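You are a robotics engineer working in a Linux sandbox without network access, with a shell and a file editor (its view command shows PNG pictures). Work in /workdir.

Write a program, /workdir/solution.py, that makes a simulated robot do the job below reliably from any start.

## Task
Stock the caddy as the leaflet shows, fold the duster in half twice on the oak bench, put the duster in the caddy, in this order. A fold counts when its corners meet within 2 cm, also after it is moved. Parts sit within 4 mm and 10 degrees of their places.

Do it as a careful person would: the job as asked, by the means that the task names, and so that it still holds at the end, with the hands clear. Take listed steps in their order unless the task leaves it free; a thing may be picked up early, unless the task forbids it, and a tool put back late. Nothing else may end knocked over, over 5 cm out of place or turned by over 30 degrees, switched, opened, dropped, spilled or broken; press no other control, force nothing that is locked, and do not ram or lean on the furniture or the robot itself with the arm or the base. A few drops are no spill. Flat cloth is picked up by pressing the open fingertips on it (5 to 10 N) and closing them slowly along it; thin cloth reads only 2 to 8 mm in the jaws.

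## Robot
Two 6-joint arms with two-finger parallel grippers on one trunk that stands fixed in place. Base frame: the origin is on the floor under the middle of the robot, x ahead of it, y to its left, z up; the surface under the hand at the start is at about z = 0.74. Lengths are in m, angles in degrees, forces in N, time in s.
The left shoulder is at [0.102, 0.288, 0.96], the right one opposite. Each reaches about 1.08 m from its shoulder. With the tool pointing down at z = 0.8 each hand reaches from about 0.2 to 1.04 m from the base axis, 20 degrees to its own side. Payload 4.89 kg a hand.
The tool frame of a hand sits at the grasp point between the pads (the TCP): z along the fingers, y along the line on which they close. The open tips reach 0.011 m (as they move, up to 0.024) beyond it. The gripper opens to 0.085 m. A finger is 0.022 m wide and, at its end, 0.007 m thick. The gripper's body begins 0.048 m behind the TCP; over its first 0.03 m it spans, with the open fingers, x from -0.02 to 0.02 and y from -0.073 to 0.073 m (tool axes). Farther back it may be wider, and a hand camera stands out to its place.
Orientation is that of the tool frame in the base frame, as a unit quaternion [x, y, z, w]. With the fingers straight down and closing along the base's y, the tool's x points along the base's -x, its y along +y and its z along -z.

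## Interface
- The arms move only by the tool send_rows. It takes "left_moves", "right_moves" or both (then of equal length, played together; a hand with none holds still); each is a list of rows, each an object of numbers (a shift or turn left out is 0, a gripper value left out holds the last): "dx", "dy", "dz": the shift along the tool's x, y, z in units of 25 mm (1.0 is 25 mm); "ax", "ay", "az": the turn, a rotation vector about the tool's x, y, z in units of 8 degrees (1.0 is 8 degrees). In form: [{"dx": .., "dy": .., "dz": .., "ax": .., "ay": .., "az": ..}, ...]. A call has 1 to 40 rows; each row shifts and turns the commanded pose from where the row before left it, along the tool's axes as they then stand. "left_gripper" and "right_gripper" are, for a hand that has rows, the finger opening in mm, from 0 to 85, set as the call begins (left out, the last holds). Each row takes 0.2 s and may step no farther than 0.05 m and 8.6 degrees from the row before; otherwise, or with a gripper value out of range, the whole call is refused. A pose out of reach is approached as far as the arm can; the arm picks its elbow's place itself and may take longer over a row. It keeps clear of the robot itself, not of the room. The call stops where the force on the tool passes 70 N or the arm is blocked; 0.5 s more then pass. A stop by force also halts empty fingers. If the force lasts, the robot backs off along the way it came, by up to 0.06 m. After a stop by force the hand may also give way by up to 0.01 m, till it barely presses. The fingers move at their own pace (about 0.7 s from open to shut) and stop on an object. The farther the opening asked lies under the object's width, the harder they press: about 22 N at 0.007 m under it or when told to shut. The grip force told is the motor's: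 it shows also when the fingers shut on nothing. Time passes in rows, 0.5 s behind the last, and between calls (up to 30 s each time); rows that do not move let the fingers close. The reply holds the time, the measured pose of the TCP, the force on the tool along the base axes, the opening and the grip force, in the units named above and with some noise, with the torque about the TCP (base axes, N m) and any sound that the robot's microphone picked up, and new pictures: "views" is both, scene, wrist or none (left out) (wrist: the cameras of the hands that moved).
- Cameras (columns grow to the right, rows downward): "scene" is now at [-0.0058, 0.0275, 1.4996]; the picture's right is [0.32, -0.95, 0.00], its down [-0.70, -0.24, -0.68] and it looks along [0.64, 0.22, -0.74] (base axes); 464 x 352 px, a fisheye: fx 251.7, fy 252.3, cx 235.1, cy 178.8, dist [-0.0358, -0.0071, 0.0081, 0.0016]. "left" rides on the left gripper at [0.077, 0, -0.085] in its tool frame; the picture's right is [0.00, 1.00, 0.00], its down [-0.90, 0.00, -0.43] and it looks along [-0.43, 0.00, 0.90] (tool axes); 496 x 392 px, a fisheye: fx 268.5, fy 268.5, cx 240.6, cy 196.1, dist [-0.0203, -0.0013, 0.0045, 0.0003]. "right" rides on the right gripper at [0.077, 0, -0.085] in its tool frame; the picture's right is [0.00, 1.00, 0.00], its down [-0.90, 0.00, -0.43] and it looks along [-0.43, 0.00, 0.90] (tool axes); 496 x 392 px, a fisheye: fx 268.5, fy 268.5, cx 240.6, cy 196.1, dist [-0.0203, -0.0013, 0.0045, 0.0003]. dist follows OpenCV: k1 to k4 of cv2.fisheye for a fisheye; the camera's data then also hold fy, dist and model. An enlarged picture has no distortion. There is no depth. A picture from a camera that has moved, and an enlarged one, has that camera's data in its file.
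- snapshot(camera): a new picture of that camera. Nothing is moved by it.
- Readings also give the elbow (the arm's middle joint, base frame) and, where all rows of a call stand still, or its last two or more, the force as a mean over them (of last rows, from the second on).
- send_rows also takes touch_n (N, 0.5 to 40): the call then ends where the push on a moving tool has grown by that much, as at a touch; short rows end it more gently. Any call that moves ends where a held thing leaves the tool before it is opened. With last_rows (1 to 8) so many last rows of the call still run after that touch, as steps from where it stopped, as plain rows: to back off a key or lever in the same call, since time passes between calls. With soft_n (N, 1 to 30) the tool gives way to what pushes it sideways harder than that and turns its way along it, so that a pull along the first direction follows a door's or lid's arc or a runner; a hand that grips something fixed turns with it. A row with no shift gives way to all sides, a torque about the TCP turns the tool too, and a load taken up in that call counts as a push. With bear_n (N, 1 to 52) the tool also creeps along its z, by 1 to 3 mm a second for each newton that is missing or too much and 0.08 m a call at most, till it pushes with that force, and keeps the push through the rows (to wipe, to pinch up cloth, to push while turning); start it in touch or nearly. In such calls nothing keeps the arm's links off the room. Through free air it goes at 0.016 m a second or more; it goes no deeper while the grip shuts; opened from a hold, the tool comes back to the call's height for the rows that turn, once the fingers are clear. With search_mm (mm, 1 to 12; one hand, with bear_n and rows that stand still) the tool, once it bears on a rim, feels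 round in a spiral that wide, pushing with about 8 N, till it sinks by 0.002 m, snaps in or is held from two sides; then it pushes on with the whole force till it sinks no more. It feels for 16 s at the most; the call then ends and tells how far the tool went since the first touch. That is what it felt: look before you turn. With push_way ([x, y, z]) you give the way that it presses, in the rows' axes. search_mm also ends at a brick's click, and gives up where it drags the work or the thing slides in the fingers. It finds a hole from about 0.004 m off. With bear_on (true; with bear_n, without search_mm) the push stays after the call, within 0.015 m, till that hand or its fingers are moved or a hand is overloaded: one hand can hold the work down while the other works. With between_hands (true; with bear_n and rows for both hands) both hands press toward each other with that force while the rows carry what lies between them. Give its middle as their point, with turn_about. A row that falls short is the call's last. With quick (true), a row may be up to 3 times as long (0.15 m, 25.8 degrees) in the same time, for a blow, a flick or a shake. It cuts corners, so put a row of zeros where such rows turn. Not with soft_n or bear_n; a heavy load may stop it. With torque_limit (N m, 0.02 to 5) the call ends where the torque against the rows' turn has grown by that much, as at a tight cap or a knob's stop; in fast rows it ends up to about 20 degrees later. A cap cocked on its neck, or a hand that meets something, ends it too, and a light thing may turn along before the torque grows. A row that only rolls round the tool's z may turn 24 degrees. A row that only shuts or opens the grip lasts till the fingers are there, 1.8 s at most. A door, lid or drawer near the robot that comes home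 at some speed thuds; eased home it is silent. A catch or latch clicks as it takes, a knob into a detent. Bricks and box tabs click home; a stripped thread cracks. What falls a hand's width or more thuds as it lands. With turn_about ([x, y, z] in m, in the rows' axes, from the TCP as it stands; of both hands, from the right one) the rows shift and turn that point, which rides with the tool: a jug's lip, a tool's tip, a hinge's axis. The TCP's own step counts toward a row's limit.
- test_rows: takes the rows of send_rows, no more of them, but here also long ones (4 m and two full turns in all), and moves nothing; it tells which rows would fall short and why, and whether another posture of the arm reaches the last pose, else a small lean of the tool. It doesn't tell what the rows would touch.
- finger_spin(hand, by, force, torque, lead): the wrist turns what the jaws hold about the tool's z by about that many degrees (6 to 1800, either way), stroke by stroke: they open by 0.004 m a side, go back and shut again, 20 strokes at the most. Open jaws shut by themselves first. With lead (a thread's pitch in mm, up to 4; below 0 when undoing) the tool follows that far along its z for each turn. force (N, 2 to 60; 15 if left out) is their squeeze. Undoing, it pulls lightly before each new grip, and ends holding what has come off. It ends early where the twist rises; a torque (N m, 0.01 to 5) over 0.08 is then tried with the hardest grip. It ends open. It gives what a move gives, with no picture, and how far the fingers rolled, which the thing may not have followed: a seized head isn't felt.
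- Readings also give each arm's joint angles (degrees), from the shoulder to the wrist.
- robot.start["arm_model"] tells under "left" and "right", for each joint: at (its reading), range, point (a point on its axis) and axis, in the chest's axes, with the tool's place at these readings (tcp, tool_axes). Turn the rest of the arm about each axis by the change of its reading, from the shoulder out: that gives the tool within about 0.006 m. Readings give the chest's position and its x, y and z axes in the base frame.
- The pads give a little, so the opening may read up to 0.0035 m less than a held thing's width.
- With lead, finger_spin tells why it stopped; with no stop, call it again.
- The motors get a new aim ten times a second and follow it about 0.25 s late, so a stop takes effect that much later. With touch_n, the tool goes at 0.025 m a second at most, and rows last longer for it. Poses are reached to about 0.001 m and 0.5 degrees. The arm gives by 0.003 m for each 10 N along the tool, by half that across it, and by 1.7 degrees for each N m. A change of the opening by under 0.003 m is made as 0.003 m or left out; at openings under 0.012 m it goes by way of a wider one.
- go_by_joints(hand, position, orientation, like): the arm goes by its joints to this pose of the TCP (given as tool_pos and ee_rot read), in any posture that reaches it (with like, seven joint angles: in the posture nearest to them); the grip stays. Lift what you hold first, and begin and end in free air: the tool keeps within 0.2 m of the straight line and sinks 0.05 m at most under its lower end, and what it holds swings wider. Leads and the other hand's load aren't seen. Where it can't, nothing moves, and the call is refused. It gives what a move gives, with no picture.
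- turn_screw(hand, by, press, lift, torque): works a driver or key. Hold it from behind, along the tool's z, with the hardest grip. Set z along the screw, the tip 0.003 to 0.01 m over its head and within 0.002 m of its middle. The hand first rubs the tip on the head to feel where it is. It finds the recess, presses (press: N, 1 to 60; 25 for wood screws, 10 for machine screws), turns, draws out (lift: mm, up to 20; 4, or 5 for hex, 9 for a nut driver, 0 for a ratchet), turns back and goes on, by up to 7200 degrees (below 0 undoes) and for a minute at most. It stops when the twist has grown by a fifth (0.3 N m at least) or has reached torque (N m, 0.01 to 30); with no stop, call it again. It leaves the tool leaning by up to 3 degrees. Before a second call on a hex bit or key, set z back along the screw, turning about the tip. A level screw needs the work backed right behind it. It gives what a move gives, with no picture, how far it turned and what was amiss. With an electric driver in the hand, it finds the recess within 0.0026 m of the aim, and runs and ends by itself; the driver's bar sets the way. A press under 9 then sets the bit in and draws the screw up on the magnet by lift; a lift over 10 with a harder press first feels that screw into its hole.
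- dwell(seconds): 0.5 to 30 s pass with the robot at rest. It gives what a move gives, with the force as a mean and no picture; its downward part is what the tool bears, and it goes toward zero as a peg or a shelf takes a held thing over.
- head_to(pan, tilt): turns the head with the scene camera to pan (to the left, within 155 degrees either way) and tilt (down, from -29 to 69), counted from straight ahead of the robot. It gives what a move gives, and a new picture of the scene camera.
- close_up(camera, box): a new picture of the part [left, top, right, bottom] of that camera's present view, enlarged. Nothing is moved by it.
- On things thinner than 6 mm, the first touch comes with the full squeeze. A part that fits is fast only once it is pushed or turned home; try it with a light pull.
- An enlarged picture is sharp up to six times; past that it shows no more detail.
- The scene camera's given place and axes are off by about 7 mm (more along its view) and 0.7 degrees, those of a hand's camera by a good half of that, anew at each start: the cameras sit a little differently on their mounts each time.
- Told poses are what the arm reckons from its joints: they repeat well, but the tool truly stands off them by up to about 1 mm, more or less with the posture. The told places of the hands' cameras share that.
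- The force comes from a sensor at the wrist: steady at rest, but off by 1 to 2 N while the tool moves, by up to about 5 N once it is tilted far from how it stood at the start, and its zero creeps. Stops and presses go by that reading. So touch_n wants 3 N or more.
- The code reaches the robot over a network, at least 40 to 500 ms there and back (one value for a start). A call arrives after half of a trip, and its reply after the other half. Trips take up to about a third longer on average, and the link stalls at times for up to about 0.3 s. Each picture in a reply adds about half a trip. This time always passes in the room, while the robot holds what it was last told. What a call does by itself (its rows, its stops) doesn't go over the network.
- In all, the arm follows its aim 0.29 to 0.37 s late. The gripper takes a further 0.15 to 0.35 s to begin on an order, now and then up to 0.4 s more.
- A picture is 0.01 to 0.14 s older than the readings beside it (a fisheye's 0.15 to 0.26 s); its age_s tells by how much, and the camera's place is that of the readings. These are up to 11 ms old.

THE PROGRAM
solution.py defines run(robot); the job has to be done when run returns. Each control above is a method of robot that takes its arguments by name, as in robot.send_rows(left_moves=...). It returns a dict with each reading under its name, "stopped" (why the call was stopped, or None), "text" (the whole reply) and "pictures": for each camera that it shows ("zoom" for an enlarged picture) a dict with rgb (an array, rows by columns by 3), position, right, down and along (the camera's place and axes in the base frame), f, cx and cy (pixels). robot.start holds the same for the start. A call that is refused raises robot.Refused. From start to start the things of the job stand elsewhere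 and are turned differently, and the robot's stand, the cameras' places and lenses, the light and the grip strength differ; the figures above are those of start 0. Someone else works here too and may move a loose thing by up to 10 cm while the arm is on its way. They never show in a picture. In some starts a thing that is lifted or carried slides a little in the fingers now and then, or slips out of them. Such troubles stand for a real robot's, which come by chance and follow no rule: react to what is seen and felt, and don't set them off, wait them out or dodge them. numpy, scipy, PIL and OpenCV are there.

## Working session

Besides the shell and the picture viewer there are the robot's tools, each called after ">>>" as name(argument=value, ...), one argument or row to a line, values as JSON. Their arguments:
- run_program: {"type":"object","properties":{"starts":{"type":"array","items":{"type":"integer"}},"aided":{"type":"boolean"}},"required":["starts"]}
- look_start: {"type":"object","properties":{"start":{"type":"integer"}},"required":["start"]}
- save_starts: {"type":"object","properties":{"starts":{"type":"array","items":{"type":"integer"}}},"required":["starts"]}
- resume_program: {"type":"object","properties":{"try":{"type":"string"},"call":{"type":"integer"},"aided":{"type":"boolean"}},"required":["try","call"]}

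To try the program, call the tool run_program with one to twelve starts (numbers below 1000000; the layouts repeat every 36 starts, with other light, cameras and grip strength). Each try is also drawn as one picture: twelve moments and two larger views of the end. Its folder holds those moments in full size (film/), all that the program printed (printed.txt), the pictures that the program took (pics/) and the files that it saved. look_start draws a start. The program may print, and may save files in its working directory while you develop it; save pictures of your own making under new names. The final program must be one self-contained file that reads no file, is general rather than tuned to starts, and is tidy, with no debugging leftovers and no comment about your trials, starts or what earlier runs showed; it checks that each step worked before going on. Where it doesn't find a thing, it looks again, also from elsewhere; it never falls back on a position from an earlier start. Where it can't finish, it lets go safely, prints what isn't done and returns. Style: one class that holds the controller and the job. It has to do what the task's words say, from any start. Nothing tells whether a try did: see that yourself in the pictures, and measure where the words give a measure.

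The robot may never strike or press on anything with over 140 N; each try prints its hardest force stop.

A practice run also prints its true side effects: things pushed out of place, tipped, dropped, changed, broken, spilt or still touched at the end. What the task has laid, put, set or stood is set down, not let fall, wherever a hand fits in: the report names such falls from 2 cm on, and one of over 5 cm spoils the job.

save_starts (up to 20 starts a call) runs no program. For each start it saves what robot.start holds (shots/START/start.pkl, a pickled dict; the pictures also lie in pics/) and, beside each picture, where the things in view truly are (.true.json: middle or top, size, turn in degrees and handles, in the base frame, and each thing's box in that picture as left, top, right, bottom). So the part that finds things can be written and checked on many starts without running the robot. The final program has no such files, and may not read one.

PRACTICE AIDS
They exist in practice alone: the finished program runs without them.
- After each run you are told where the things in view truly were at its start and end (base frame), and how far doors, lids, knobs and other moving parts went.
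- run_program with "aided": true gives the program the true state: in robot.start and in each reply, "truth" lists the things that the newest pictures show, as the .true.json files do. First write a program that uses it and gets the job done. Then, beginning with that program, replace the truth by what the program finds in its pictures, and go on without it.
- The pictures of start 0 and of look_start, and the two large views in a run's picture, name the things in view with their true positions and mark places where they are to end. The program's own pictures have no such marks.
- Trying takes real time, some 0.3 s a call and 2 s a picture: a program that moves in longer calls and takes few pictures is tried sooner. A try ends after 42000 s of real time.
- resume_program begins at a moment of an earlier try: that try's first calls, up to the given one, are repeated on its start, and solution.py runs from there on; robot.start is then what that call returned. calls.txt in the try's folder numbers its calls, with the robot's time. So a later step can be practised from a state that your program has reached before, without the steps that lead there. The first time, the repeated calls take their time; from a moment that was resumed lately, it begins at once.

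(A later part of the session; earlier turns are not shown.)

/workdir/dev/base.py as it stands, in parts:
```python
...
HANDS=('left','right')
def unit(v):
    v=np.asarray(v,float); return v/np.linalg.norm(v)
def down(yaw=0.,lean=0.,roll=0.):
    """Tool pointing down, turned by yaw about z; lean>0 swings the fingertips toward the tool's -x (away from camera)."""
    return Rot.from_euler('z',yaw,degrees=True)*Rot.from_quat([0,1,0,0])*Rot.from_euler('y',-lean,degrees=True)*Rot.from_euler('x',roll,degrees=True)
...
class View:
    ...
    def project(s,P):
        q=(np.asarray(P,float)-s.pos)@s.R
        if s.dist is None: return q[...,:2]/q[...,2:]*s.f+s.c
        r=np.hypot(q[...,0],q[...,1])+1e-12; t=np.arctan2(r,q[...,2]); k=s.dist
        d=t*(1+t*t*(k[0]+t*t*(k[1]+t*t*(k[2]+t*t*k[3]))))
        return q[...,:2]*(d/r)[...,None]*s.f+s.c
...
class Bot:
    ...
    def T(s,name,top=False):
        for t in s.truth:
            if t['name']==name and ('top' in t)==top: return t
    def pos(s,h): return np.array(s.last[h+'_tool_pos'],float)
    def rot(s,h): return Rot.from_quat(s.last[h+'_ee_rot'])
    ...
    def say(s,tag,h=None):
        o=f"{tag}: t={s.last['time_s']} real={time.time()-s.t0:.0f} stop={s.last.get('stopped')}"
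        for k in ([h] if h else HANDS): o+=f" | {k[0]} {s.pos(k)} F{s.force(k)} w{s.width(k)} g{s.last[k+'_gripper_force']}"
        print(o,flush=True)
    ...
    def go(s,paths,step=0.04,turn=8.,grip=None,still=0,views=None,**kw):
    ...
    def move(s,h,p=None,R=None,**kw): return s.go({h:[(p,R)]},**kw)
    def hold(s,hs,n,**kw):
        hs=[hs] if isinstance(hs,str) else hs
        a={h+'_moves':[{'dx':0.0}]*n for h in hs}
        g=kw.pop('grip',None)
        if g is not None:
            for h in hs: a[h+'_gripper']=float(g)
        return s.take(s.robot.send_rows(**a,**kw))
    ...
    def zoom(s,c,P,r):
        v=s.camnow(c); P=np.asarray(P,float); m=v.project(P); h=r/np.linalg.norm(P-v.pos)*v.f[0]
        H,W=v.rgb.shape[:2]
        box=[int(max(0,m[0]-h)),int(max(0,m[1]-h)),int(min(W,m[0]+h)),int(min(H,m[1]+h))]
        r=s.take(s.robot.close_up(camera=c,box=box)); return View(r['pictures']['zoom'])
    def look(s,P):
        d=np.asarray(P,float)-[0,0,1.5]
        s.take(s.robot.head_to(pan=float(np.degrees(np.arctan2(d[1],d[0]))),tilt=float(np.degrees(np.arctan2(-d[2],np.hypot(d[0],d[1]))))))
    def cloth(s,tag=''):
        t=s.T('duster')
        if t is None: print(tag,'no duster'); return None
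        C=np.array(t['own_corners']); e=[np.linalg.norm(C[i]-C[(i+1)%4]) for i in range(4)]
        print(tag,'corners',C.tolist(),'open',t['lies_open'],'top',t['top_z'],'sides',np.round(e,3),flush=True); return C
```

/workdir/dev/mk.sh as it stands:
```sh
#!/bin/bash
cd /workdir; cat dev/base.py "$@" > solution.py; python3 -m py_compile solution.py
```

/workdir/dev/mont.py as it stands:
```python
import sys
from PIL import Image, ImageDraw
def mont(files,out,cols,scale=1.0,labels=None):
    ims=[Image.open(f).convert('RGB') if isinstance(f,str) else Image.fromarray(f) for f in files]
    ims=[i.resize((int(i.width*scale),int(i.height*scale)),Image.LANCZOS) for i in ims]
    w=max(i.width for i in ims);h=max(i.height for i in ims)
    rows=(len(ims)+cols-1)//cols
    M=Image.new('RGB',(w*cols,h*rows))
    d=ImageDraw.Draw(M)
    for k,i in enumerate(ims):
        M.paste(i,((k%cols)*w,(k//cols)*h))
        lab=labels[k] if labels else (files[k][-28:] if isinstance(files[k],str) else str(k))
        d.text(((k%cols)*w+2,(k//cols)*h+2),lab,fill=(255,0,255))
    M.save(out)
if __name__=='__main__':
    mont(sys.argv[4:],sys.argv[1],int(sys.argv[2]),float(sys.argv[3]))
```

View /tmp/m1.png

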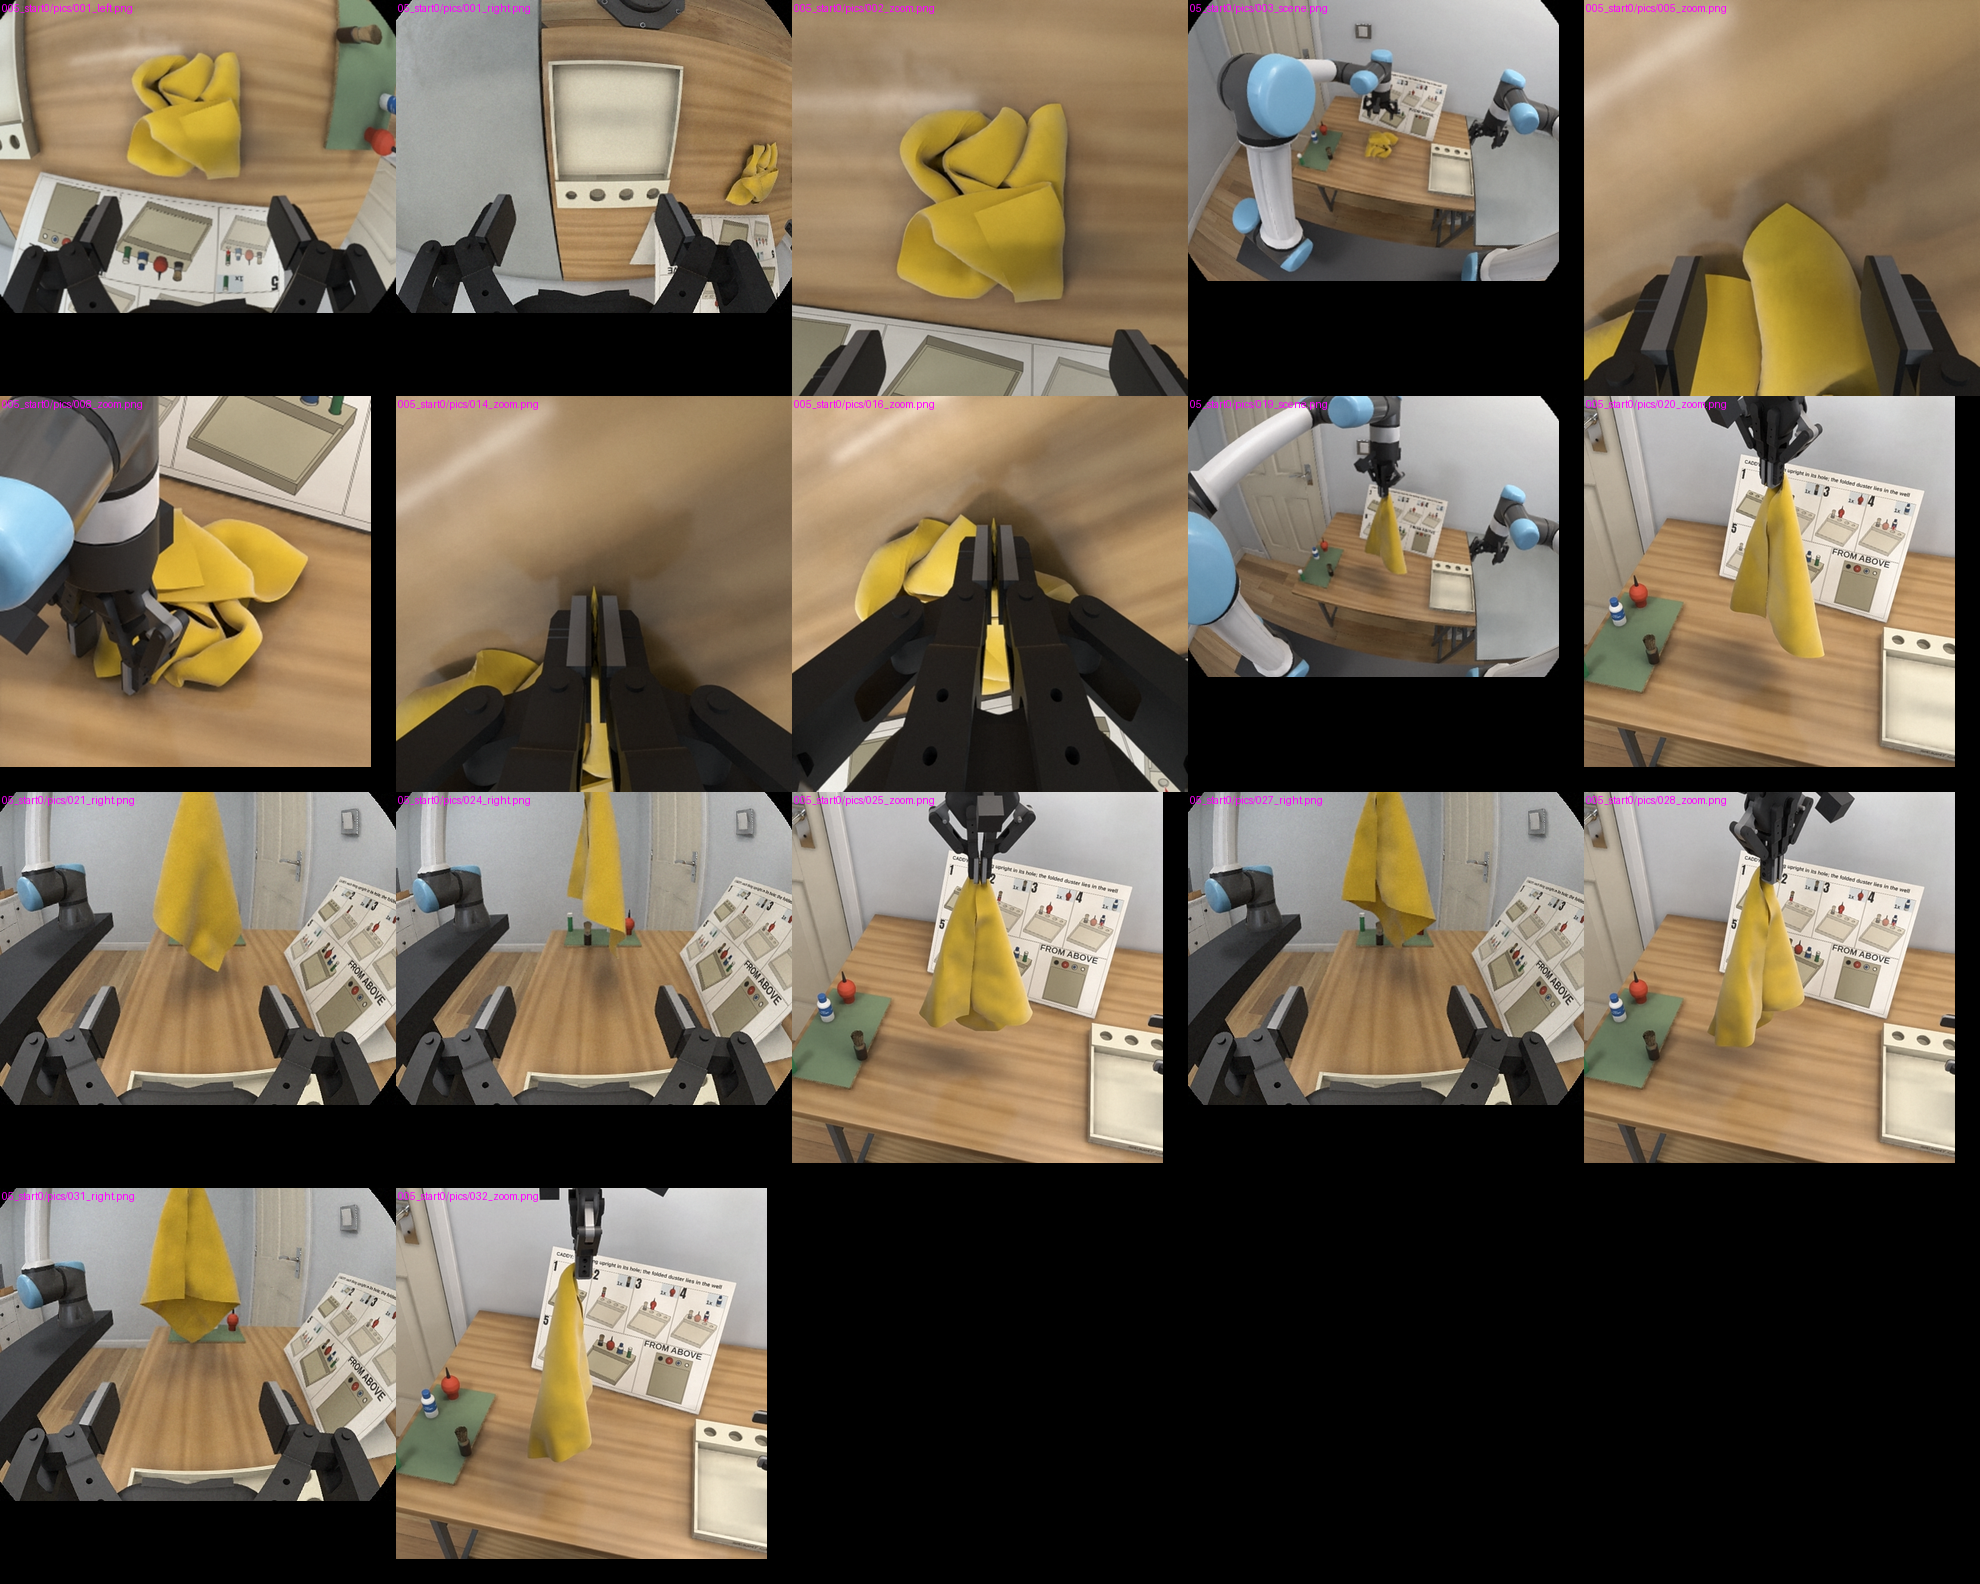

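```bash
cd /workdir; cat > dev/cl.py <<'E'
ZT=0.74
def ortho(v,c,half=0.3,res=0.001,z=0.741):
    n=int(2*half/res); k=(np.arange(n)-n/2+0.5)*res
    P=np.stack(np.broadcast_arrays((c[0]-k)[:,None],(c[1]-k)[None,:],z),-1)
    px=v.project(P).astype(np.float32)
    return cv2.remap(v.rgb,px[...,0],px[...,1],cv2.INTER_CUBIC),P
def yellow(rgb):
    L=np.log(cv2.GaussianBlur(rgb.astype(np.float32),(0,0),1)+8)
    return (L[...,1]-L[...,2]>0.56)&(L[...,0]-L[...,1]<0.4)&(L[...,0]-L[...,1]>0.03)
def outline(img,P):
    m=cv2.morphologyEx(yellow(img).astype(np.uint8),cv2.MORPH_CLOSE,np.ones((3,3)))
    c=max(cv2.findContours(m,cv2.RETR_EXTERNAL,cv2.CHAIN_APPROX_NONE)[0],key=cv2.contourArea)[:,0]
    return P[c[:,1],c[:,0],:2],cv2.contourArea(c)*1e-6
def yawof(u): return np.degrees(np.arctan2(u[1],u[0]))
def near(yaw,ref): return (yaw-ref+90)%180-90+ref
def P3(p,z): return np.array([p[0],p[1],z])
class Cl(Bot):
    k=0
    def setup(s):
        s.B=np.array(s.T('caddy')['centre'])+[0.13,0.305,-0.015]; s.W=s.B+[-0.15,0.02,0]; s.log=open('log.txt','w')
    def top(s,h,tag,c=None,z=1.03):
        c=s.W if c is None else c
        o='left' if h=='right' else 'right'
        s.move(h,P3(c,z)+[0.0,0,0],down(0,-15),views='wrist',grip=85)
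        img,P=ortho(s.full[h],s.W); C=s.cloth(tag); out,a=outline(img,P); print('  area',round(a,4))
        im=img.copy()
        for i,p in enumerate(C if C is not None else []):
            cv2.circle(im,(int(300-(p[1]-s.W[1])*1000),int(300-(p[0]-s.W[0])*1000)),5,(255,0,0),1)
        s.k+=1; Image.fromarray(im).save(f'o{s.k:02d}_{tag}.png')
        return out,C
    def pinch(s,g,w=40,steps=(0,),f=7):
        """g: hand -> (xy, rot)"""
        s.go({h:[(P3(s.pos(h),max(s.pos(h)[2],0.83)),None),(P3(p,0.83),R),(P3(p,0.775),R)] for h,(p,R) in g.items()},grip=w,step=0.045)
        s.go({h:[(P3(p,0.7645),R)] for h,(p,R) in g.items()},step=0.004,bear_n=f,still=1)
        for x in steps: s.hold(list(g),3,grip=x,bear_n=f)
        s.say('pinched')
    def release(s,hs,w=30):
        s.hold(hs,3,grip=w)
        s.go({h:[(s.pos(h)+[0,0,0.07],None)] for h in hs},step=0.02)
    def park(s,h):
        sg=1 if h=='left' else -1
        return (s.W+[-0.02,sg*0.33,0.27],down())
E
cat > dev/e3.py <<'E'
def run(robot):
    b=Cl(robot); b.setup(); W=b.W
    C=b.cloth('start'); m=np.array(b.T('duster')['centre'])
    c=C[1]; u=unit((m-c)*[1,1,0])
    b.move('right',*b.park('right'))
    b.pinch({'left':(c+u*0.012,down(yawof(u)))})
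    b.go({'left':[(b.pos('left')+[0,0,0.1],None),(W+[0,-0.15,0.45],down(-90))]},step=0.045)
    b.go({'left':[(W+[0,-0.12,0.38],None),(W+[0,0.05,0.2],None),(W+[0,0.23,0.06],None)]},step=0.04)
    out,C=b.top('right','kite',W+[0,-0.08,0])
    A=b.pos('left')[:2]; d=out-A; far=out[np.argmax(np.hypot(*d.T))]; ax=unit(far-A)
    side=d@[-ax[1],ax[0]]; sel=d@ax>0.2
    S=out[sel][np.argmax(np.abs(side[sel]))]
    u=unit(out.mean(0)-S); u=unit(unit(A-S)+unit(far-S))
    print('A',A,'S',S,'far',far)
    b.pinch({'right':(S+u*0.012,down(near(yawof(u),60)))})
    D=np.linalg.norm((b.pos('left')-b.pos('right'))[:2])-0.005
    def two(x,z): return {'left':(W+[x,D/2,z],down(-90)),'right':(W+[x,-D/2,z],down(90))}
    def path(L): return {h:[two(*q)[h] for q in L] for h in HANDS}
    b.go(path([(-0.13,0.36)]),step=0.04,still=2,views='scene'); b.cloth('hang')
    b.zoom('scene',W+[-0.13,0,0.2],0.25)
    b.go(path([(-0.12,0.28),(0.02,0.14),(0.15,0.035)]),step=0.04)
    b.release(HANDS)
    b.move('left',*b.park('left'))
    out,C=b.top('right','lay1')
    b.say('end')
E
dev/mk.sh dev/cl.py dev/e3.py
```

```text
(no output)
```

>>> run_program(
  starts=[0,2,7],
  aided=true,
)

```text
start 0: the program ran to its end; ended at 47 s after 17 calls; force stops 0; side effects: none; picture: runs/006_start0/film.png
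truly, at the start (base frame, m): stubby brush middle [0.499, 0.344, 0.786], turned -158.0 degrees; air puffer middle [0.643, 0.434, 0.795], turned 141.0 degrees; cleaner bottle middle [0.582, 0.459, 0.785], turned 41.0 degrees; swab tube middle [0.435, 0.467, 0.783], turned -29.0 degrees; duster middle [0.638, 0.136, 0.759], its own corners [[0.581, 0.111, 0.741], [0.549, 0.187, 0.741], [0.624, 0.12, 0.776], [0.659, 0.075, 0.741]], 21% lying open; oak bench top [0.678, 0.08, 0.74], turned -90.0 degrees; caddy top [0.521, -0.225, 0.746], turned -90.0 degrees; cleaning job board middle [0.548, 0.415, 0.744], turned -90.0 degrees; caddy middle [0.548, -0.225, 0.755], turned -90.0 degrees; leaflet middle [0.846, 0.062, 0.873], turned -99.0 degrees
truly, at the end (base frame, m): stubby brush middle [0.499, 0.347, 0.786], turned -158.0 degrees; air puffer middle [0.643, 0.434, 0.795], turned 141.0 degrees; cleaner bottle middle [0.582, 0.459, 0.785], turned 41.0 degrees; swab tube middle [0.435, 0.467, 0.783], turned -29.0 degrees; duster middle [0.607, 0.074, 0.746], its own corners [[0.549, -0.009, 0.754], [0.686, 0.264, 0.757], [0.432, 0.152, 0.741], [0.567, -0.096, 0.741]], 59% lying open; oak bench top [0.678, 0.08, 0.74], turned -90.0 degrees; caddy top [0.521, -0.225, 0.746], turned -90.0 degrees; cleaning job board middle [0.548, 0.415, 0.744], turned -90.0 degrees; leaflet middle [0.846, 0.062, 0.873], turned -99.0 degrees; caddy middle [0.548, -0.225, 0.755], turned -90.0 degrees
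start corners [[0.581, 0.111, 0.741], [0.549, 0.187, 0.741], [0.624, 0.12, 0.776], [0.659, 0.075, 0.741]] open 0.21 top 0.791 sides [0.082 0.106 0.067 0.086]
pinched: t=13.1 real=36 stop=None | l [0.5595 0.1813 0.7643] F[-1.2  0.8  5.9] w0.0032 g4.2 | r [ 0.5079 -0.2299  1.0098] F[ 0.   0.  -0.1] w0.0852 g0.0
kite corners [[0.514, 0.066, 0.745], [0.528, 0.342, 0.779], [0.55, 0.075, 0.741], [0.512, -0.076, 0.743]] open 0.49 top 0.802 sides [0.278 0.271 0.156 0.142]
  area 0.0501
A [0.5286 0.3293] S [0.4025 0.0345] far [ 0.5115 -0.0755]
pinched: t=30.5 real=113 stop=None | l [0.5285 0.329  0.8008] F[ 0.  -2.2  8.3] w0.0027 g3.8 | r [0.415  0.0375 0.7661] F[0.1 0.5 6.2] w0.0027 g10.2
hang corners [[0.393, -0.005, 0.948], [0.396, 0.269, 1.075], [0.401, 0.146, 0.822], [0.41, -0.075, 0.939]] open 0.16 top 1.093 sides [0.302 0.281 0.25  0.073]
lay1 corners [[0.549, -0.009, 0.754], [0.686, 0.264, 0.757], [0.432, 0.152, 0.741], [0.567, -0.096, 0.741]] open 0.59 top 0.768 sides [0.305 0.278 0.282 0.09 ]
  area 0.0589
end: t=47.1 real=171 stop=None | l [0.5088 0.4304 1.0103] F[ 0.3  0.3 -0.1] w0.0299 g0.1 | r [0.5268 0.1003 1.0287] F[-0.1 -1.2  0.5] w0.0852 g0.1

start 2: the program ran to its end; ended at 43 s after 17 calls; force stops 0; side effects: none; picture: runs/006_start2/film.png
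truly, at the start (base frame, m): stubby brush middle [0.524, 0.291, 0.786], turned -1.0 degrees; air puffer middle [0.649, 0.345, 0.795], turned 60.0 degrees; cleaner bottle middle [0.656, 0.254, 0.754], turned 0.0 degrees; swab tube middle [0.483, 0.337, 0.783], turned -104.0 degrees; duster middle [0.684, 0.045, 0.758], its own corners [[0.628, 0.005, 0.741], [0.589, 0.09, 0.741], [0.742, 0.022, 0.741], [0.697, -0.048, 0.741]], 24% lying open; oak bench top [0.728, 0.03, 0.74], turned -90.0 degrees; caddy top [0.571, -0.275, 0.746], turned -90.0 degrees; caddy middle [0.598, -0.275, 0.755], turned -90.0 degrees; cleaning job board middle [0.598, 0.365, 0.744], turned -90.0 degrees; leaflet middle [0.895, 0.088, 0.873], turned -85.0 degrees
truly, at the end (base frame, m): stubby brush middle [0.524, 0.291, 0.786], turned -1.0 degrees; air puffer middle [0.649, 0.345, 0.795], turned 60.0 degrees; cleaner bottle middle [0.656, 0.254, 0.754], turned 0.0 degrees; swab tube middle [0.483, 0.337, 0.783], turned -104.0 degrees; duster middle [0.674, 0.008, 0.751], its own corners [[0.623, -0.072, 0.744], [0.741, 0.149, 0.766], [0.506, 0.07, 0.741], [0.633, -0.087, 0.748]], 42% lying open; oak bench top [0.728, 0.03, 0.74], turned -90.0 degrees; caddy top [0.571, -0.275, 0.746], turned -90.0 degrees; cleaning job board middle [0.598, 0.365, 0.744], turned -90.0 degrees; leaflet middle [0.895, 0.088, 0.873], turned -85.0 degrees; caddy middle [0.598, -0.275, 0.755], turned -90.0 degrees
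start corners [[0.628, 0.005, 0.741], [0.589, 0.09, 0.741], [0.742, 0.022, 0.741], [0.697, -0.048, 0.741]] open 0.24 top 0.802 sides [0.094 0.167 0.083 0.087]
pinched: t=9.5 real=20 stop=None | l [0.5999 0.0849 0.765 ] F[ 1.6 -0.2  5. ] w0.0025 g29.6 | r [ 0.5583 -0.2801  1.0098] F[-0.1  0.  -0.2] w0.0853 g0.0
kite corners [[0.589, 0.069, 0.741], [0.578, 0.287, 0.778], [0.581, 0.033, 0.741], [0.59, -0.1, 0.741]] open 0.33 top 0.804 sides [0.221 0.257 0.133 0.169]
  area 0.0313
A [0.5772 0.2784] S [0.5145 0.0385] far [ 0.5905 -0.0975]
pinched: t=26.9 real=101 stop=None | l [0.5771 0.2776 0.799 ] F[ 0.9 -0.9 -0.1] w0.0025 g29.6 | r [0.5272 0.0405 0.7672] F[ 0.4 -0.1  6.6] w0.0032 g29.7
hang corners [[0.451, -0.071, 0.973], [0.447, 0.177, 1.078], [0.451, 0.071, 0.839], [0.463, -0.075, 0.926]] open 0.12 top 1.099 sides [0.269 0.261 0.17  0.049]
lay1 corners [[0.623, -0.072, 0.744], [0.741, 0.149, 0.766], [0.506, 0.07, 0.741], [0.633, -0.087, 0.748]] open 0.42 top 0.781 sides [0.251 0.249 0.202 0.018]
  area 0.0394
end: t=43.4 real=169 stop=None | l [0.5588 0.3811 1.0087] F[-0.4 -1.   0.7] w0.0302 g0.0 | r [0.5777 0.0487 1.0311] F[-0.1  0.4 -0.4] w0.0853 g0.1

start 7: the program ran to its end; ended at 44 s after 17 calls; force stops 0; side effects: none; picture: runs/006_start7/film.png
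truly, at the start (base frame, m): stubby brush middle [0.58, 0.335, 0.786], turned 75.0 degrees; air puffer middle [0.772, 0.321, 0.795], turned -52.0 degrees; cleaner bottle middle [0.665, 0.342, 0.785], turned -105.0 degrees; swab tube middle [0.535, 0.411, 0.783], turned -122.0 degrees; duster middle [0.701, 0.088, 0.759], its own corners [[0.617, 0.042, 0.743], [0.614, 0.15, 0.741], [0.683, 0.078, 0.789], [0.701, -0.017, 0.741]], 22% lying open; oak bench top [0.778, 0.03, 0.74], turned -90.0 degrees; caddy top [0.621, -0.275, 0.746], turned -90.0 degrees; cleaning job board middle [0.648, 0.365, 0.744], turned -90.0 degrees; caddy middle [0.648, -0.275, 0.755], turned -90.0 degrees
truly, at the end (base frame, m): stubby brush middle [0.58, 0.335, 0.786], turned 75.0 degrees; air puffer middle [0.772, 0.321, 0.795], turned -52.0 degrees; cleaner bottle middle [0.665, 0.342, 0.785], turned -105.0 degrees; swab tube middle [0.535, 0.411, 0.783], turned -122.0 degrees; duster middle [0.681, 0.014, 0.749], its own corners [[0.51, 0.133, 0.741], [0.8, 0.167, 0.741], [0.732, -0.074, 0.749], [0.615, -0.062, 0.741]], 63% lying open; oak bench top [0.778, 0.03, 0.74], turned -90.0 degrees; caddy top [0.621, -0.275, 0.746], turned -90.0 degrees; cleaning job board middle [0.648, 0.365, 0.744], turned -90.0 degrees; leaflet middle [0.957, 0.008, 0.873], turned -89.0 degrees; caddy middle [0.648, -0.275, 0.755], turned -90.0 degrees
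start corners [[0.617, 0.042, 0.743], [0.614, 0.15, 0.741], [0.683, 0.078, 0.789], [0.701, -0.017, 0.741]] open 0.22 top 0.797 sides [0.108 0.111 0.108 0.103]
pinched: t=9.1 real=18 stop=None | l [0.6237 0.1426 0.7645] F[-2.4 -0.5  7.9] w0.0024 g21.9 | r [ 0.6075 -0.2802  1.0101] F[ 0.1  0.2 -0.1] w0.0853 g0.2
kite corners [[0.635, 0.022, 0.76], [0.628, 0.294, 0.775], [0.669, 0.078, 0.741], [0.583, -0.089, 0.741]] open 0.41 top 0.8 sides [0.273 0.222 0.188 0.124]
  area 0.0424
A [0.6288 0.2792] S [0.7305 0.0655] far [ 0.5875 -0.0845]
pinched: t=26.8 real=98 stop=None | l [0.6287 0.279  0.7981] F[ 0.1 -0.6  0.2] w0.0024 g22.2 | r [0.719  0.068  0.7657] F[-0.7  1.3  7.5] w0.0028 g22.1
hang corners [[0.518, 0.148, 0.821], [0.497, 0.179, 1.077], [0.482, -0.074, 1.033], [0.561, -0.038, 0.863]] open 0.14 top 1.103 sides [0.259 0.257 0.191 0.195]
lay1 corners [[0.51, 0.133, 0.741], [0.8, 0.167, 0.741], [0.732, -0.074, 0.749], [0.615, -0.062, 0.741]] open 0.63 top 0.779 sides [0.292 0.251 0.118 0.221]
  area 0.0608
end: t=44.0 real=153 stop=None | l [0.6085 0.3806 1.0097] F[ 0.5 -0.2  0.6] w0.0304 g0.0 | r [0.6287 0.0491 1.0313] F[ 0.6 -0.6 -0.9] w0.0853 g0.1
```

```bash
cd /workdir; tail -8 /tmp/load.log; N=$(ls -d runs/* | tail -1 | cut -c6-8); ls runs/${N}_start0; python3 dev/mont.py /tmp/m1.png 3 0.8 $(for D in runs/${N}_*; do ls $D/o01* $D/pics/*zoom.png $D/o02* -U; done)
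```

```text
18:45:35 0.06 0.07 0.02 2/140 1776
18:45:55 0.04 0.07 0.02 2/139 1779
18:46:15 0.03 0.06 0.02 2/139 1782
18:46:35 0.02 0.06 0.02 2/141 1788
18:46:55 0.01 0.05 0.01 1/142 1792
18:47:15 0.01 0.05 0.01 1/142 1795
18:47:35 0.01 0.04 0.01 1/142 1798
18:47:55 0.00 0.04 0.01 1/138 1801
calls.txt
film
film.png
log.txt
o01_kite.png
o02_lay1.png
pics
printed.txt
solution.py
```

View /tmp/m1.png

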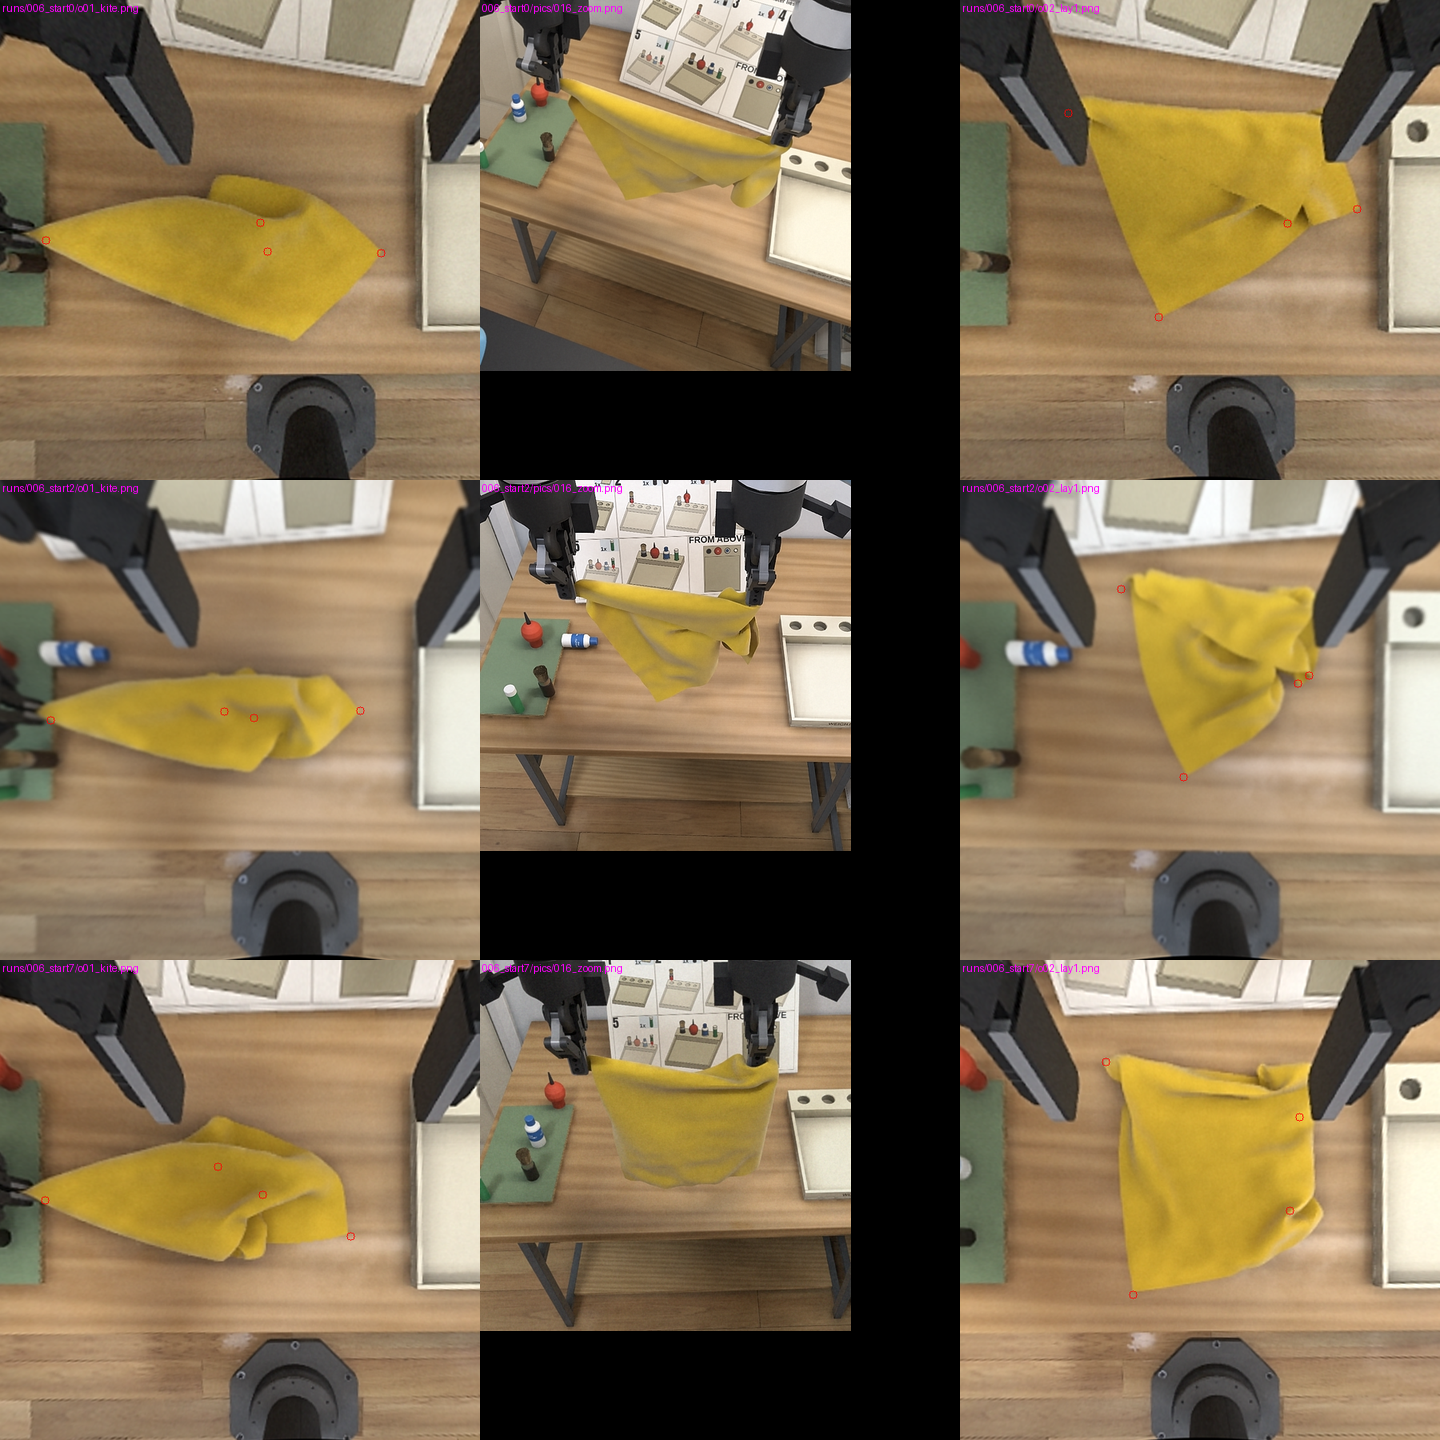

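```bash
cd /workdir; pkill -f loadavg
python3 - <<'E'
import pickle
print('LAY='+str({tuple(round(x,2) for x in pickle.load(open(f'/workdir/shots/{s}/start.pkl','rb'))['left_tool_pos']):s for s in range(36)}),file=open('/workdir/dev/lay.py','w'))
E
cat >> dev/cl.py <<'E'
import builtins
_log=open('log.txt','w')
def print(*a,**k): builtins.print(*a,file=_log,flush=True)
def layout(robot):
    p=np.array(robot.start['left_tool_pos']); return LAY[min(LAY,key=lambda k:np.linalg.norm(p-k))]
def Rw(ax,a): return Rot.from_euler(ax,a,degrees=True)
E
cat > dev/e4.py <<'E'
class E(Cl):
    def two(s,x,z,D,yl=-90,y=0):
        return {'left':(s.W+[x,y+D/2,z],down(yl)),'right':(s.W+[x,y-D/2,z],down(-yl))}
    def path(s,L): return {h:[q[h] for q in L] for h in HANDS}
    def hang_lay(s,D):
        s.go({h:[(s.pos(h)+[0,0,0.08],None)] for h in HANDS},step=0.04)
        # turn the pair about its middle
        pl,pr=s.pos('left'),s.pos('right'); m=(pl+pr)/2; a=yawof(pl-pr)-90; a=(a+180)%360-180; d=np.linalg.norm(pl-pr)
        L=[]
        yl=(yawof(-s.rot('left').apply([1,0,0]))+270)%360-270; yr=(yawof(-s.rot('right').apply([1,0,0]))+90)%360-90
        for t in (1/3,2/3,1):
            c=m*(1-t)+t*(s.W+[-0.13,0,0.36]); c[2]=m[2]+(1.10-m[2])*min(1,t*1.5); v=Rw('z',a*(1-t)).apply([0,(d*(1-t)+D*t)/2,0])
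            L.append({'left':(c+v,down(yl*(1-t)-90*t)),'right':(c-v,down(yr*(1-t)+90*t))})
        s.go(s.path(L),step=0.045,still=2,views='scene'); s.say('hang'); s.cloth('hang')
        s.zoom('scene',s.W+[-0.13,0,0.2],0.25)
        s.go(s.path([s.two(-0.14,0.30,D),s.two(-0.12,0.26,D),s.two(0.02,0.14,D,-110),s.two(0.165,0.035,D,-120)]),step=0.04,views='scene')
        return s.cloth('laid')
    def yawfor(s,h,u):
        y=yawof(u)
        return (y+200)%360-200 if h=='left' else (y+160)%360-160
    def unfold(s):
        W=s.W
        for it in range(6):
            s.move('left',*s.park('left'))
            out,C=s.top('right','st')
            dist=[np.min(np.hypot(*(out-c[:2]).T)) for c in C]
            def inward(i):
                k=np.argmin(np.hypot(*(out-C[i,:2]).T)); o=out[k]; nb=out[np.hypot(*(out-o).T)<0.03]
                return unit(nb.mean(0)-o),np.linalg.norm(nb.mean(0)-o)
            ex=[i for i in range(4) if dist[i]<0.008 and inward(i)[1]>0.005]
            pairs=[(np.linalg.norm(C[i]-C[(i+1)%4]),i,(i+1)%4) for i in ex if (i+1)%4 in ex]
            print('exposed',ex,pairs)
            if pairs and max(pairs)[0]>0.2:
                _,i,j=max(pairs)
                if C[i,1]<C[j,1]: i,j=j,i
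                g={}
                for h,k in (('left',i),('right',j)):
                    u=inward(k)[0]; g[h]=(C[k,:2]+0.012*u,down(s.yawfor(h,u)))
                s.pinch(g)
                C=s.hang_lay(0.28)
                e=[np.linalg.norm(C[i]-C[(i+1)%4]) for i in range(4)]
                if s.T('duster')['lies_open']>0.85 and min(e)>0.27: return C
            else:
                i=max(ex,key=lambda i:inward(i)[1]) if ex else int(np.argmin(dist)); u=inward(i)[0]
                s.move('right',*s.park('right'))
                s.pinch({'left':(C[i,:2]+u*0.012,down(s.yawfor('left',u)))})
                s.go({'left':[(s.pos('left')+[0,0,0.1],None),(W+[0,-0.15,0.46],down(-90))]},step=0.045)
                s.go({'left':[(W+[0,-0.15,0.46]+np.array(d),None) for d in ([0,0,.06],[0,0,0],[0,0,.06],[0,0,0],[0,0,.06],[0,0,0])]},step=0.07,quick=True)
                s.go({'left':[(W+[0,-0.12,0.38],None),(W+[0,0.05,0.2],None),(W+[0,0.21,0.07],None)]},step=0.04)
                out,C=s.top('right','kite',W+[0,-0.08,0])
                A=s.pos('left')[:2]; d=out-A; far=out[np.argmax(np.hypot(*d.T))]; ax=unit(far-A)
                side=d@[-ax[1],ax[0]]; sel=d@ax>0.2
                S=out[sel][np.argmax(np.abs(side[sel]))]; u=unit(unit(A-S)+unit(far-S))
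                s.pinch({'right':(S+u*0.012,down(s.yawfor('right',u)))})
                s.hang_lay(np.linalg.norm((s.pos('left')-s.pos('right')))-0.003)
            s.release(HANDS)
    def top(s,h,tag,c=None,z=1.03):
        c=s.W if c is None else c
        return Cl.top(s,h,tag,c+[0.05,0,0],z)
    def err(s,tag):
        C=s.cloth(tag); D=np.linalg.norm(C[:,None]-C,axis=2)
        print('ERR',tag,np.round(np.sort(D[np.triu_indices(4,1)])*1000)); return C
def run(robot):
    b=E(robot); b.setup(); W=b.W; n=layout(robot); b.look(W+[0,0,0.05])
    C=b.unfold()
    if C is None: return
    b.zoom('scene',W,0.25)
    nearc=C[np.argsort(C[:,0])[:2]]; tl,tr=nearc[np.argsort(-nearc[:,1])]
    roll=(0,35)[n%2]; print('roll',roll)
    pl,pr=b.pos('left'),b.pos('right')
    el,er=P3(tl[:2]+[0.0085,-0.0085],0.77),P3(tr[:2]+[0.0085,0.0085],0.77)
    L=[]
    for t,z in ((0.25,0.08),(0.5,0.115),(0.75,0.075),(0.93,0.02),(1,0)):
        L.append({'left':(pl*(1-t)+el*t+[0,0,z],Rw('y',roll*t)*down(-120+75*t)),'right':(pr*(1-t)+er*t+[0,0,z],Rw('y',roll*t)*down(120-75*t))})
    b.go(b.path(L),step=0.025,views='scene'); b.err('held1')
    b.zoom('scene',W,0.25)
    b.release(HANDS,20)
    b.move('left',*b.park('left'))
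    out,C=b.top('right','fold1'); C=b.err('fold1')
    o=np.argsort(-C[:,1]); cl=C[o[:2]].mean(0); cr=C[o[2:]].mean(0)
    b.zoom('right',cl,0.05); b.zoom('right',cr,0.05)
    fl=out[np.argmax(out@[1,1])]; fr=out[np.argmax(out@[1,-1])]
    b.pinch({'right':(cl[:2]+[0.011,-0.011],down(-45))})
    b.move('right',b.pos('right')+[0,0,0.004],Rw('y',-30)*down(-45)); b.say('lean')
    b.pinch({'left':(fl+[-0.013,-0.013],down(-135))})
    pl,pr=b.pos('left'),b.pos('right')
    el,er=P3(fr+[-0.013,0.013],0.775),P3(cr[:2]+[0.011,0.011],0.775)
    L=[]
    for t,z in ((0.25,0.08),(0.5,0.115),(0.75,0.075),(0.93,0.02),(1,0)):
        L.append({'left':(pl*(1-t)+el*t+[0,0,z],Rw('x',-roll*t)*down(-135-50*t)),'right':(pr*(1-t)+er*t+[0,0,z],Rw('x',-roll*t)*Rw('y',-30)*down(-45+90*t))})
    b.go(b.path(L),step=0.025,views='scene'); b.say('f2'); b.err('held2'); print(b.last['text'][:400])
    b.zoom('scene',W,0.25)
    b.release(HANDS,24)
    b.move('left',*b.park('left'))
    out,C=b.top('right','fold2'); C=b.err('fold2'); c=C.mean(0)
    b.zoom('right',c+[0.06,0.06,0],0.12)
    b.pinch({'right':(c[:2]+[0.013,0.013],down(45))},w=50)
    well=b.B+[-0.157,-0.305,0.006]
    b.go({'right':[(b.pos('right')+[0.05,0.05,0.1],None),(b.pos('right')+[0.08,0.08,0.27],None),(well+[0.05,0.05,0.27],None)]},step=0.03,views='scene')
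    b.zoom('scene',well+[0,0,0.1],0.2); b.err('carry')
    b.go({'right':[(well+[0.06,0.06,0.2],None),(well+[0,0,0.12],None),(well+[-0.062,-0.062,0.035],None)]},step=0.02)
    b.release(['right'],24)
    b.move('right',well+[0.03,0,0.2],down(0,-15),grip=85,views='both'); b.err('caddy')
    b.zoom('right',well,0.13)
    b.say('end')
E
dev/mk.sh dev/lay.py dev/cl.py dev/e4.py
```

```text
(no output)
```

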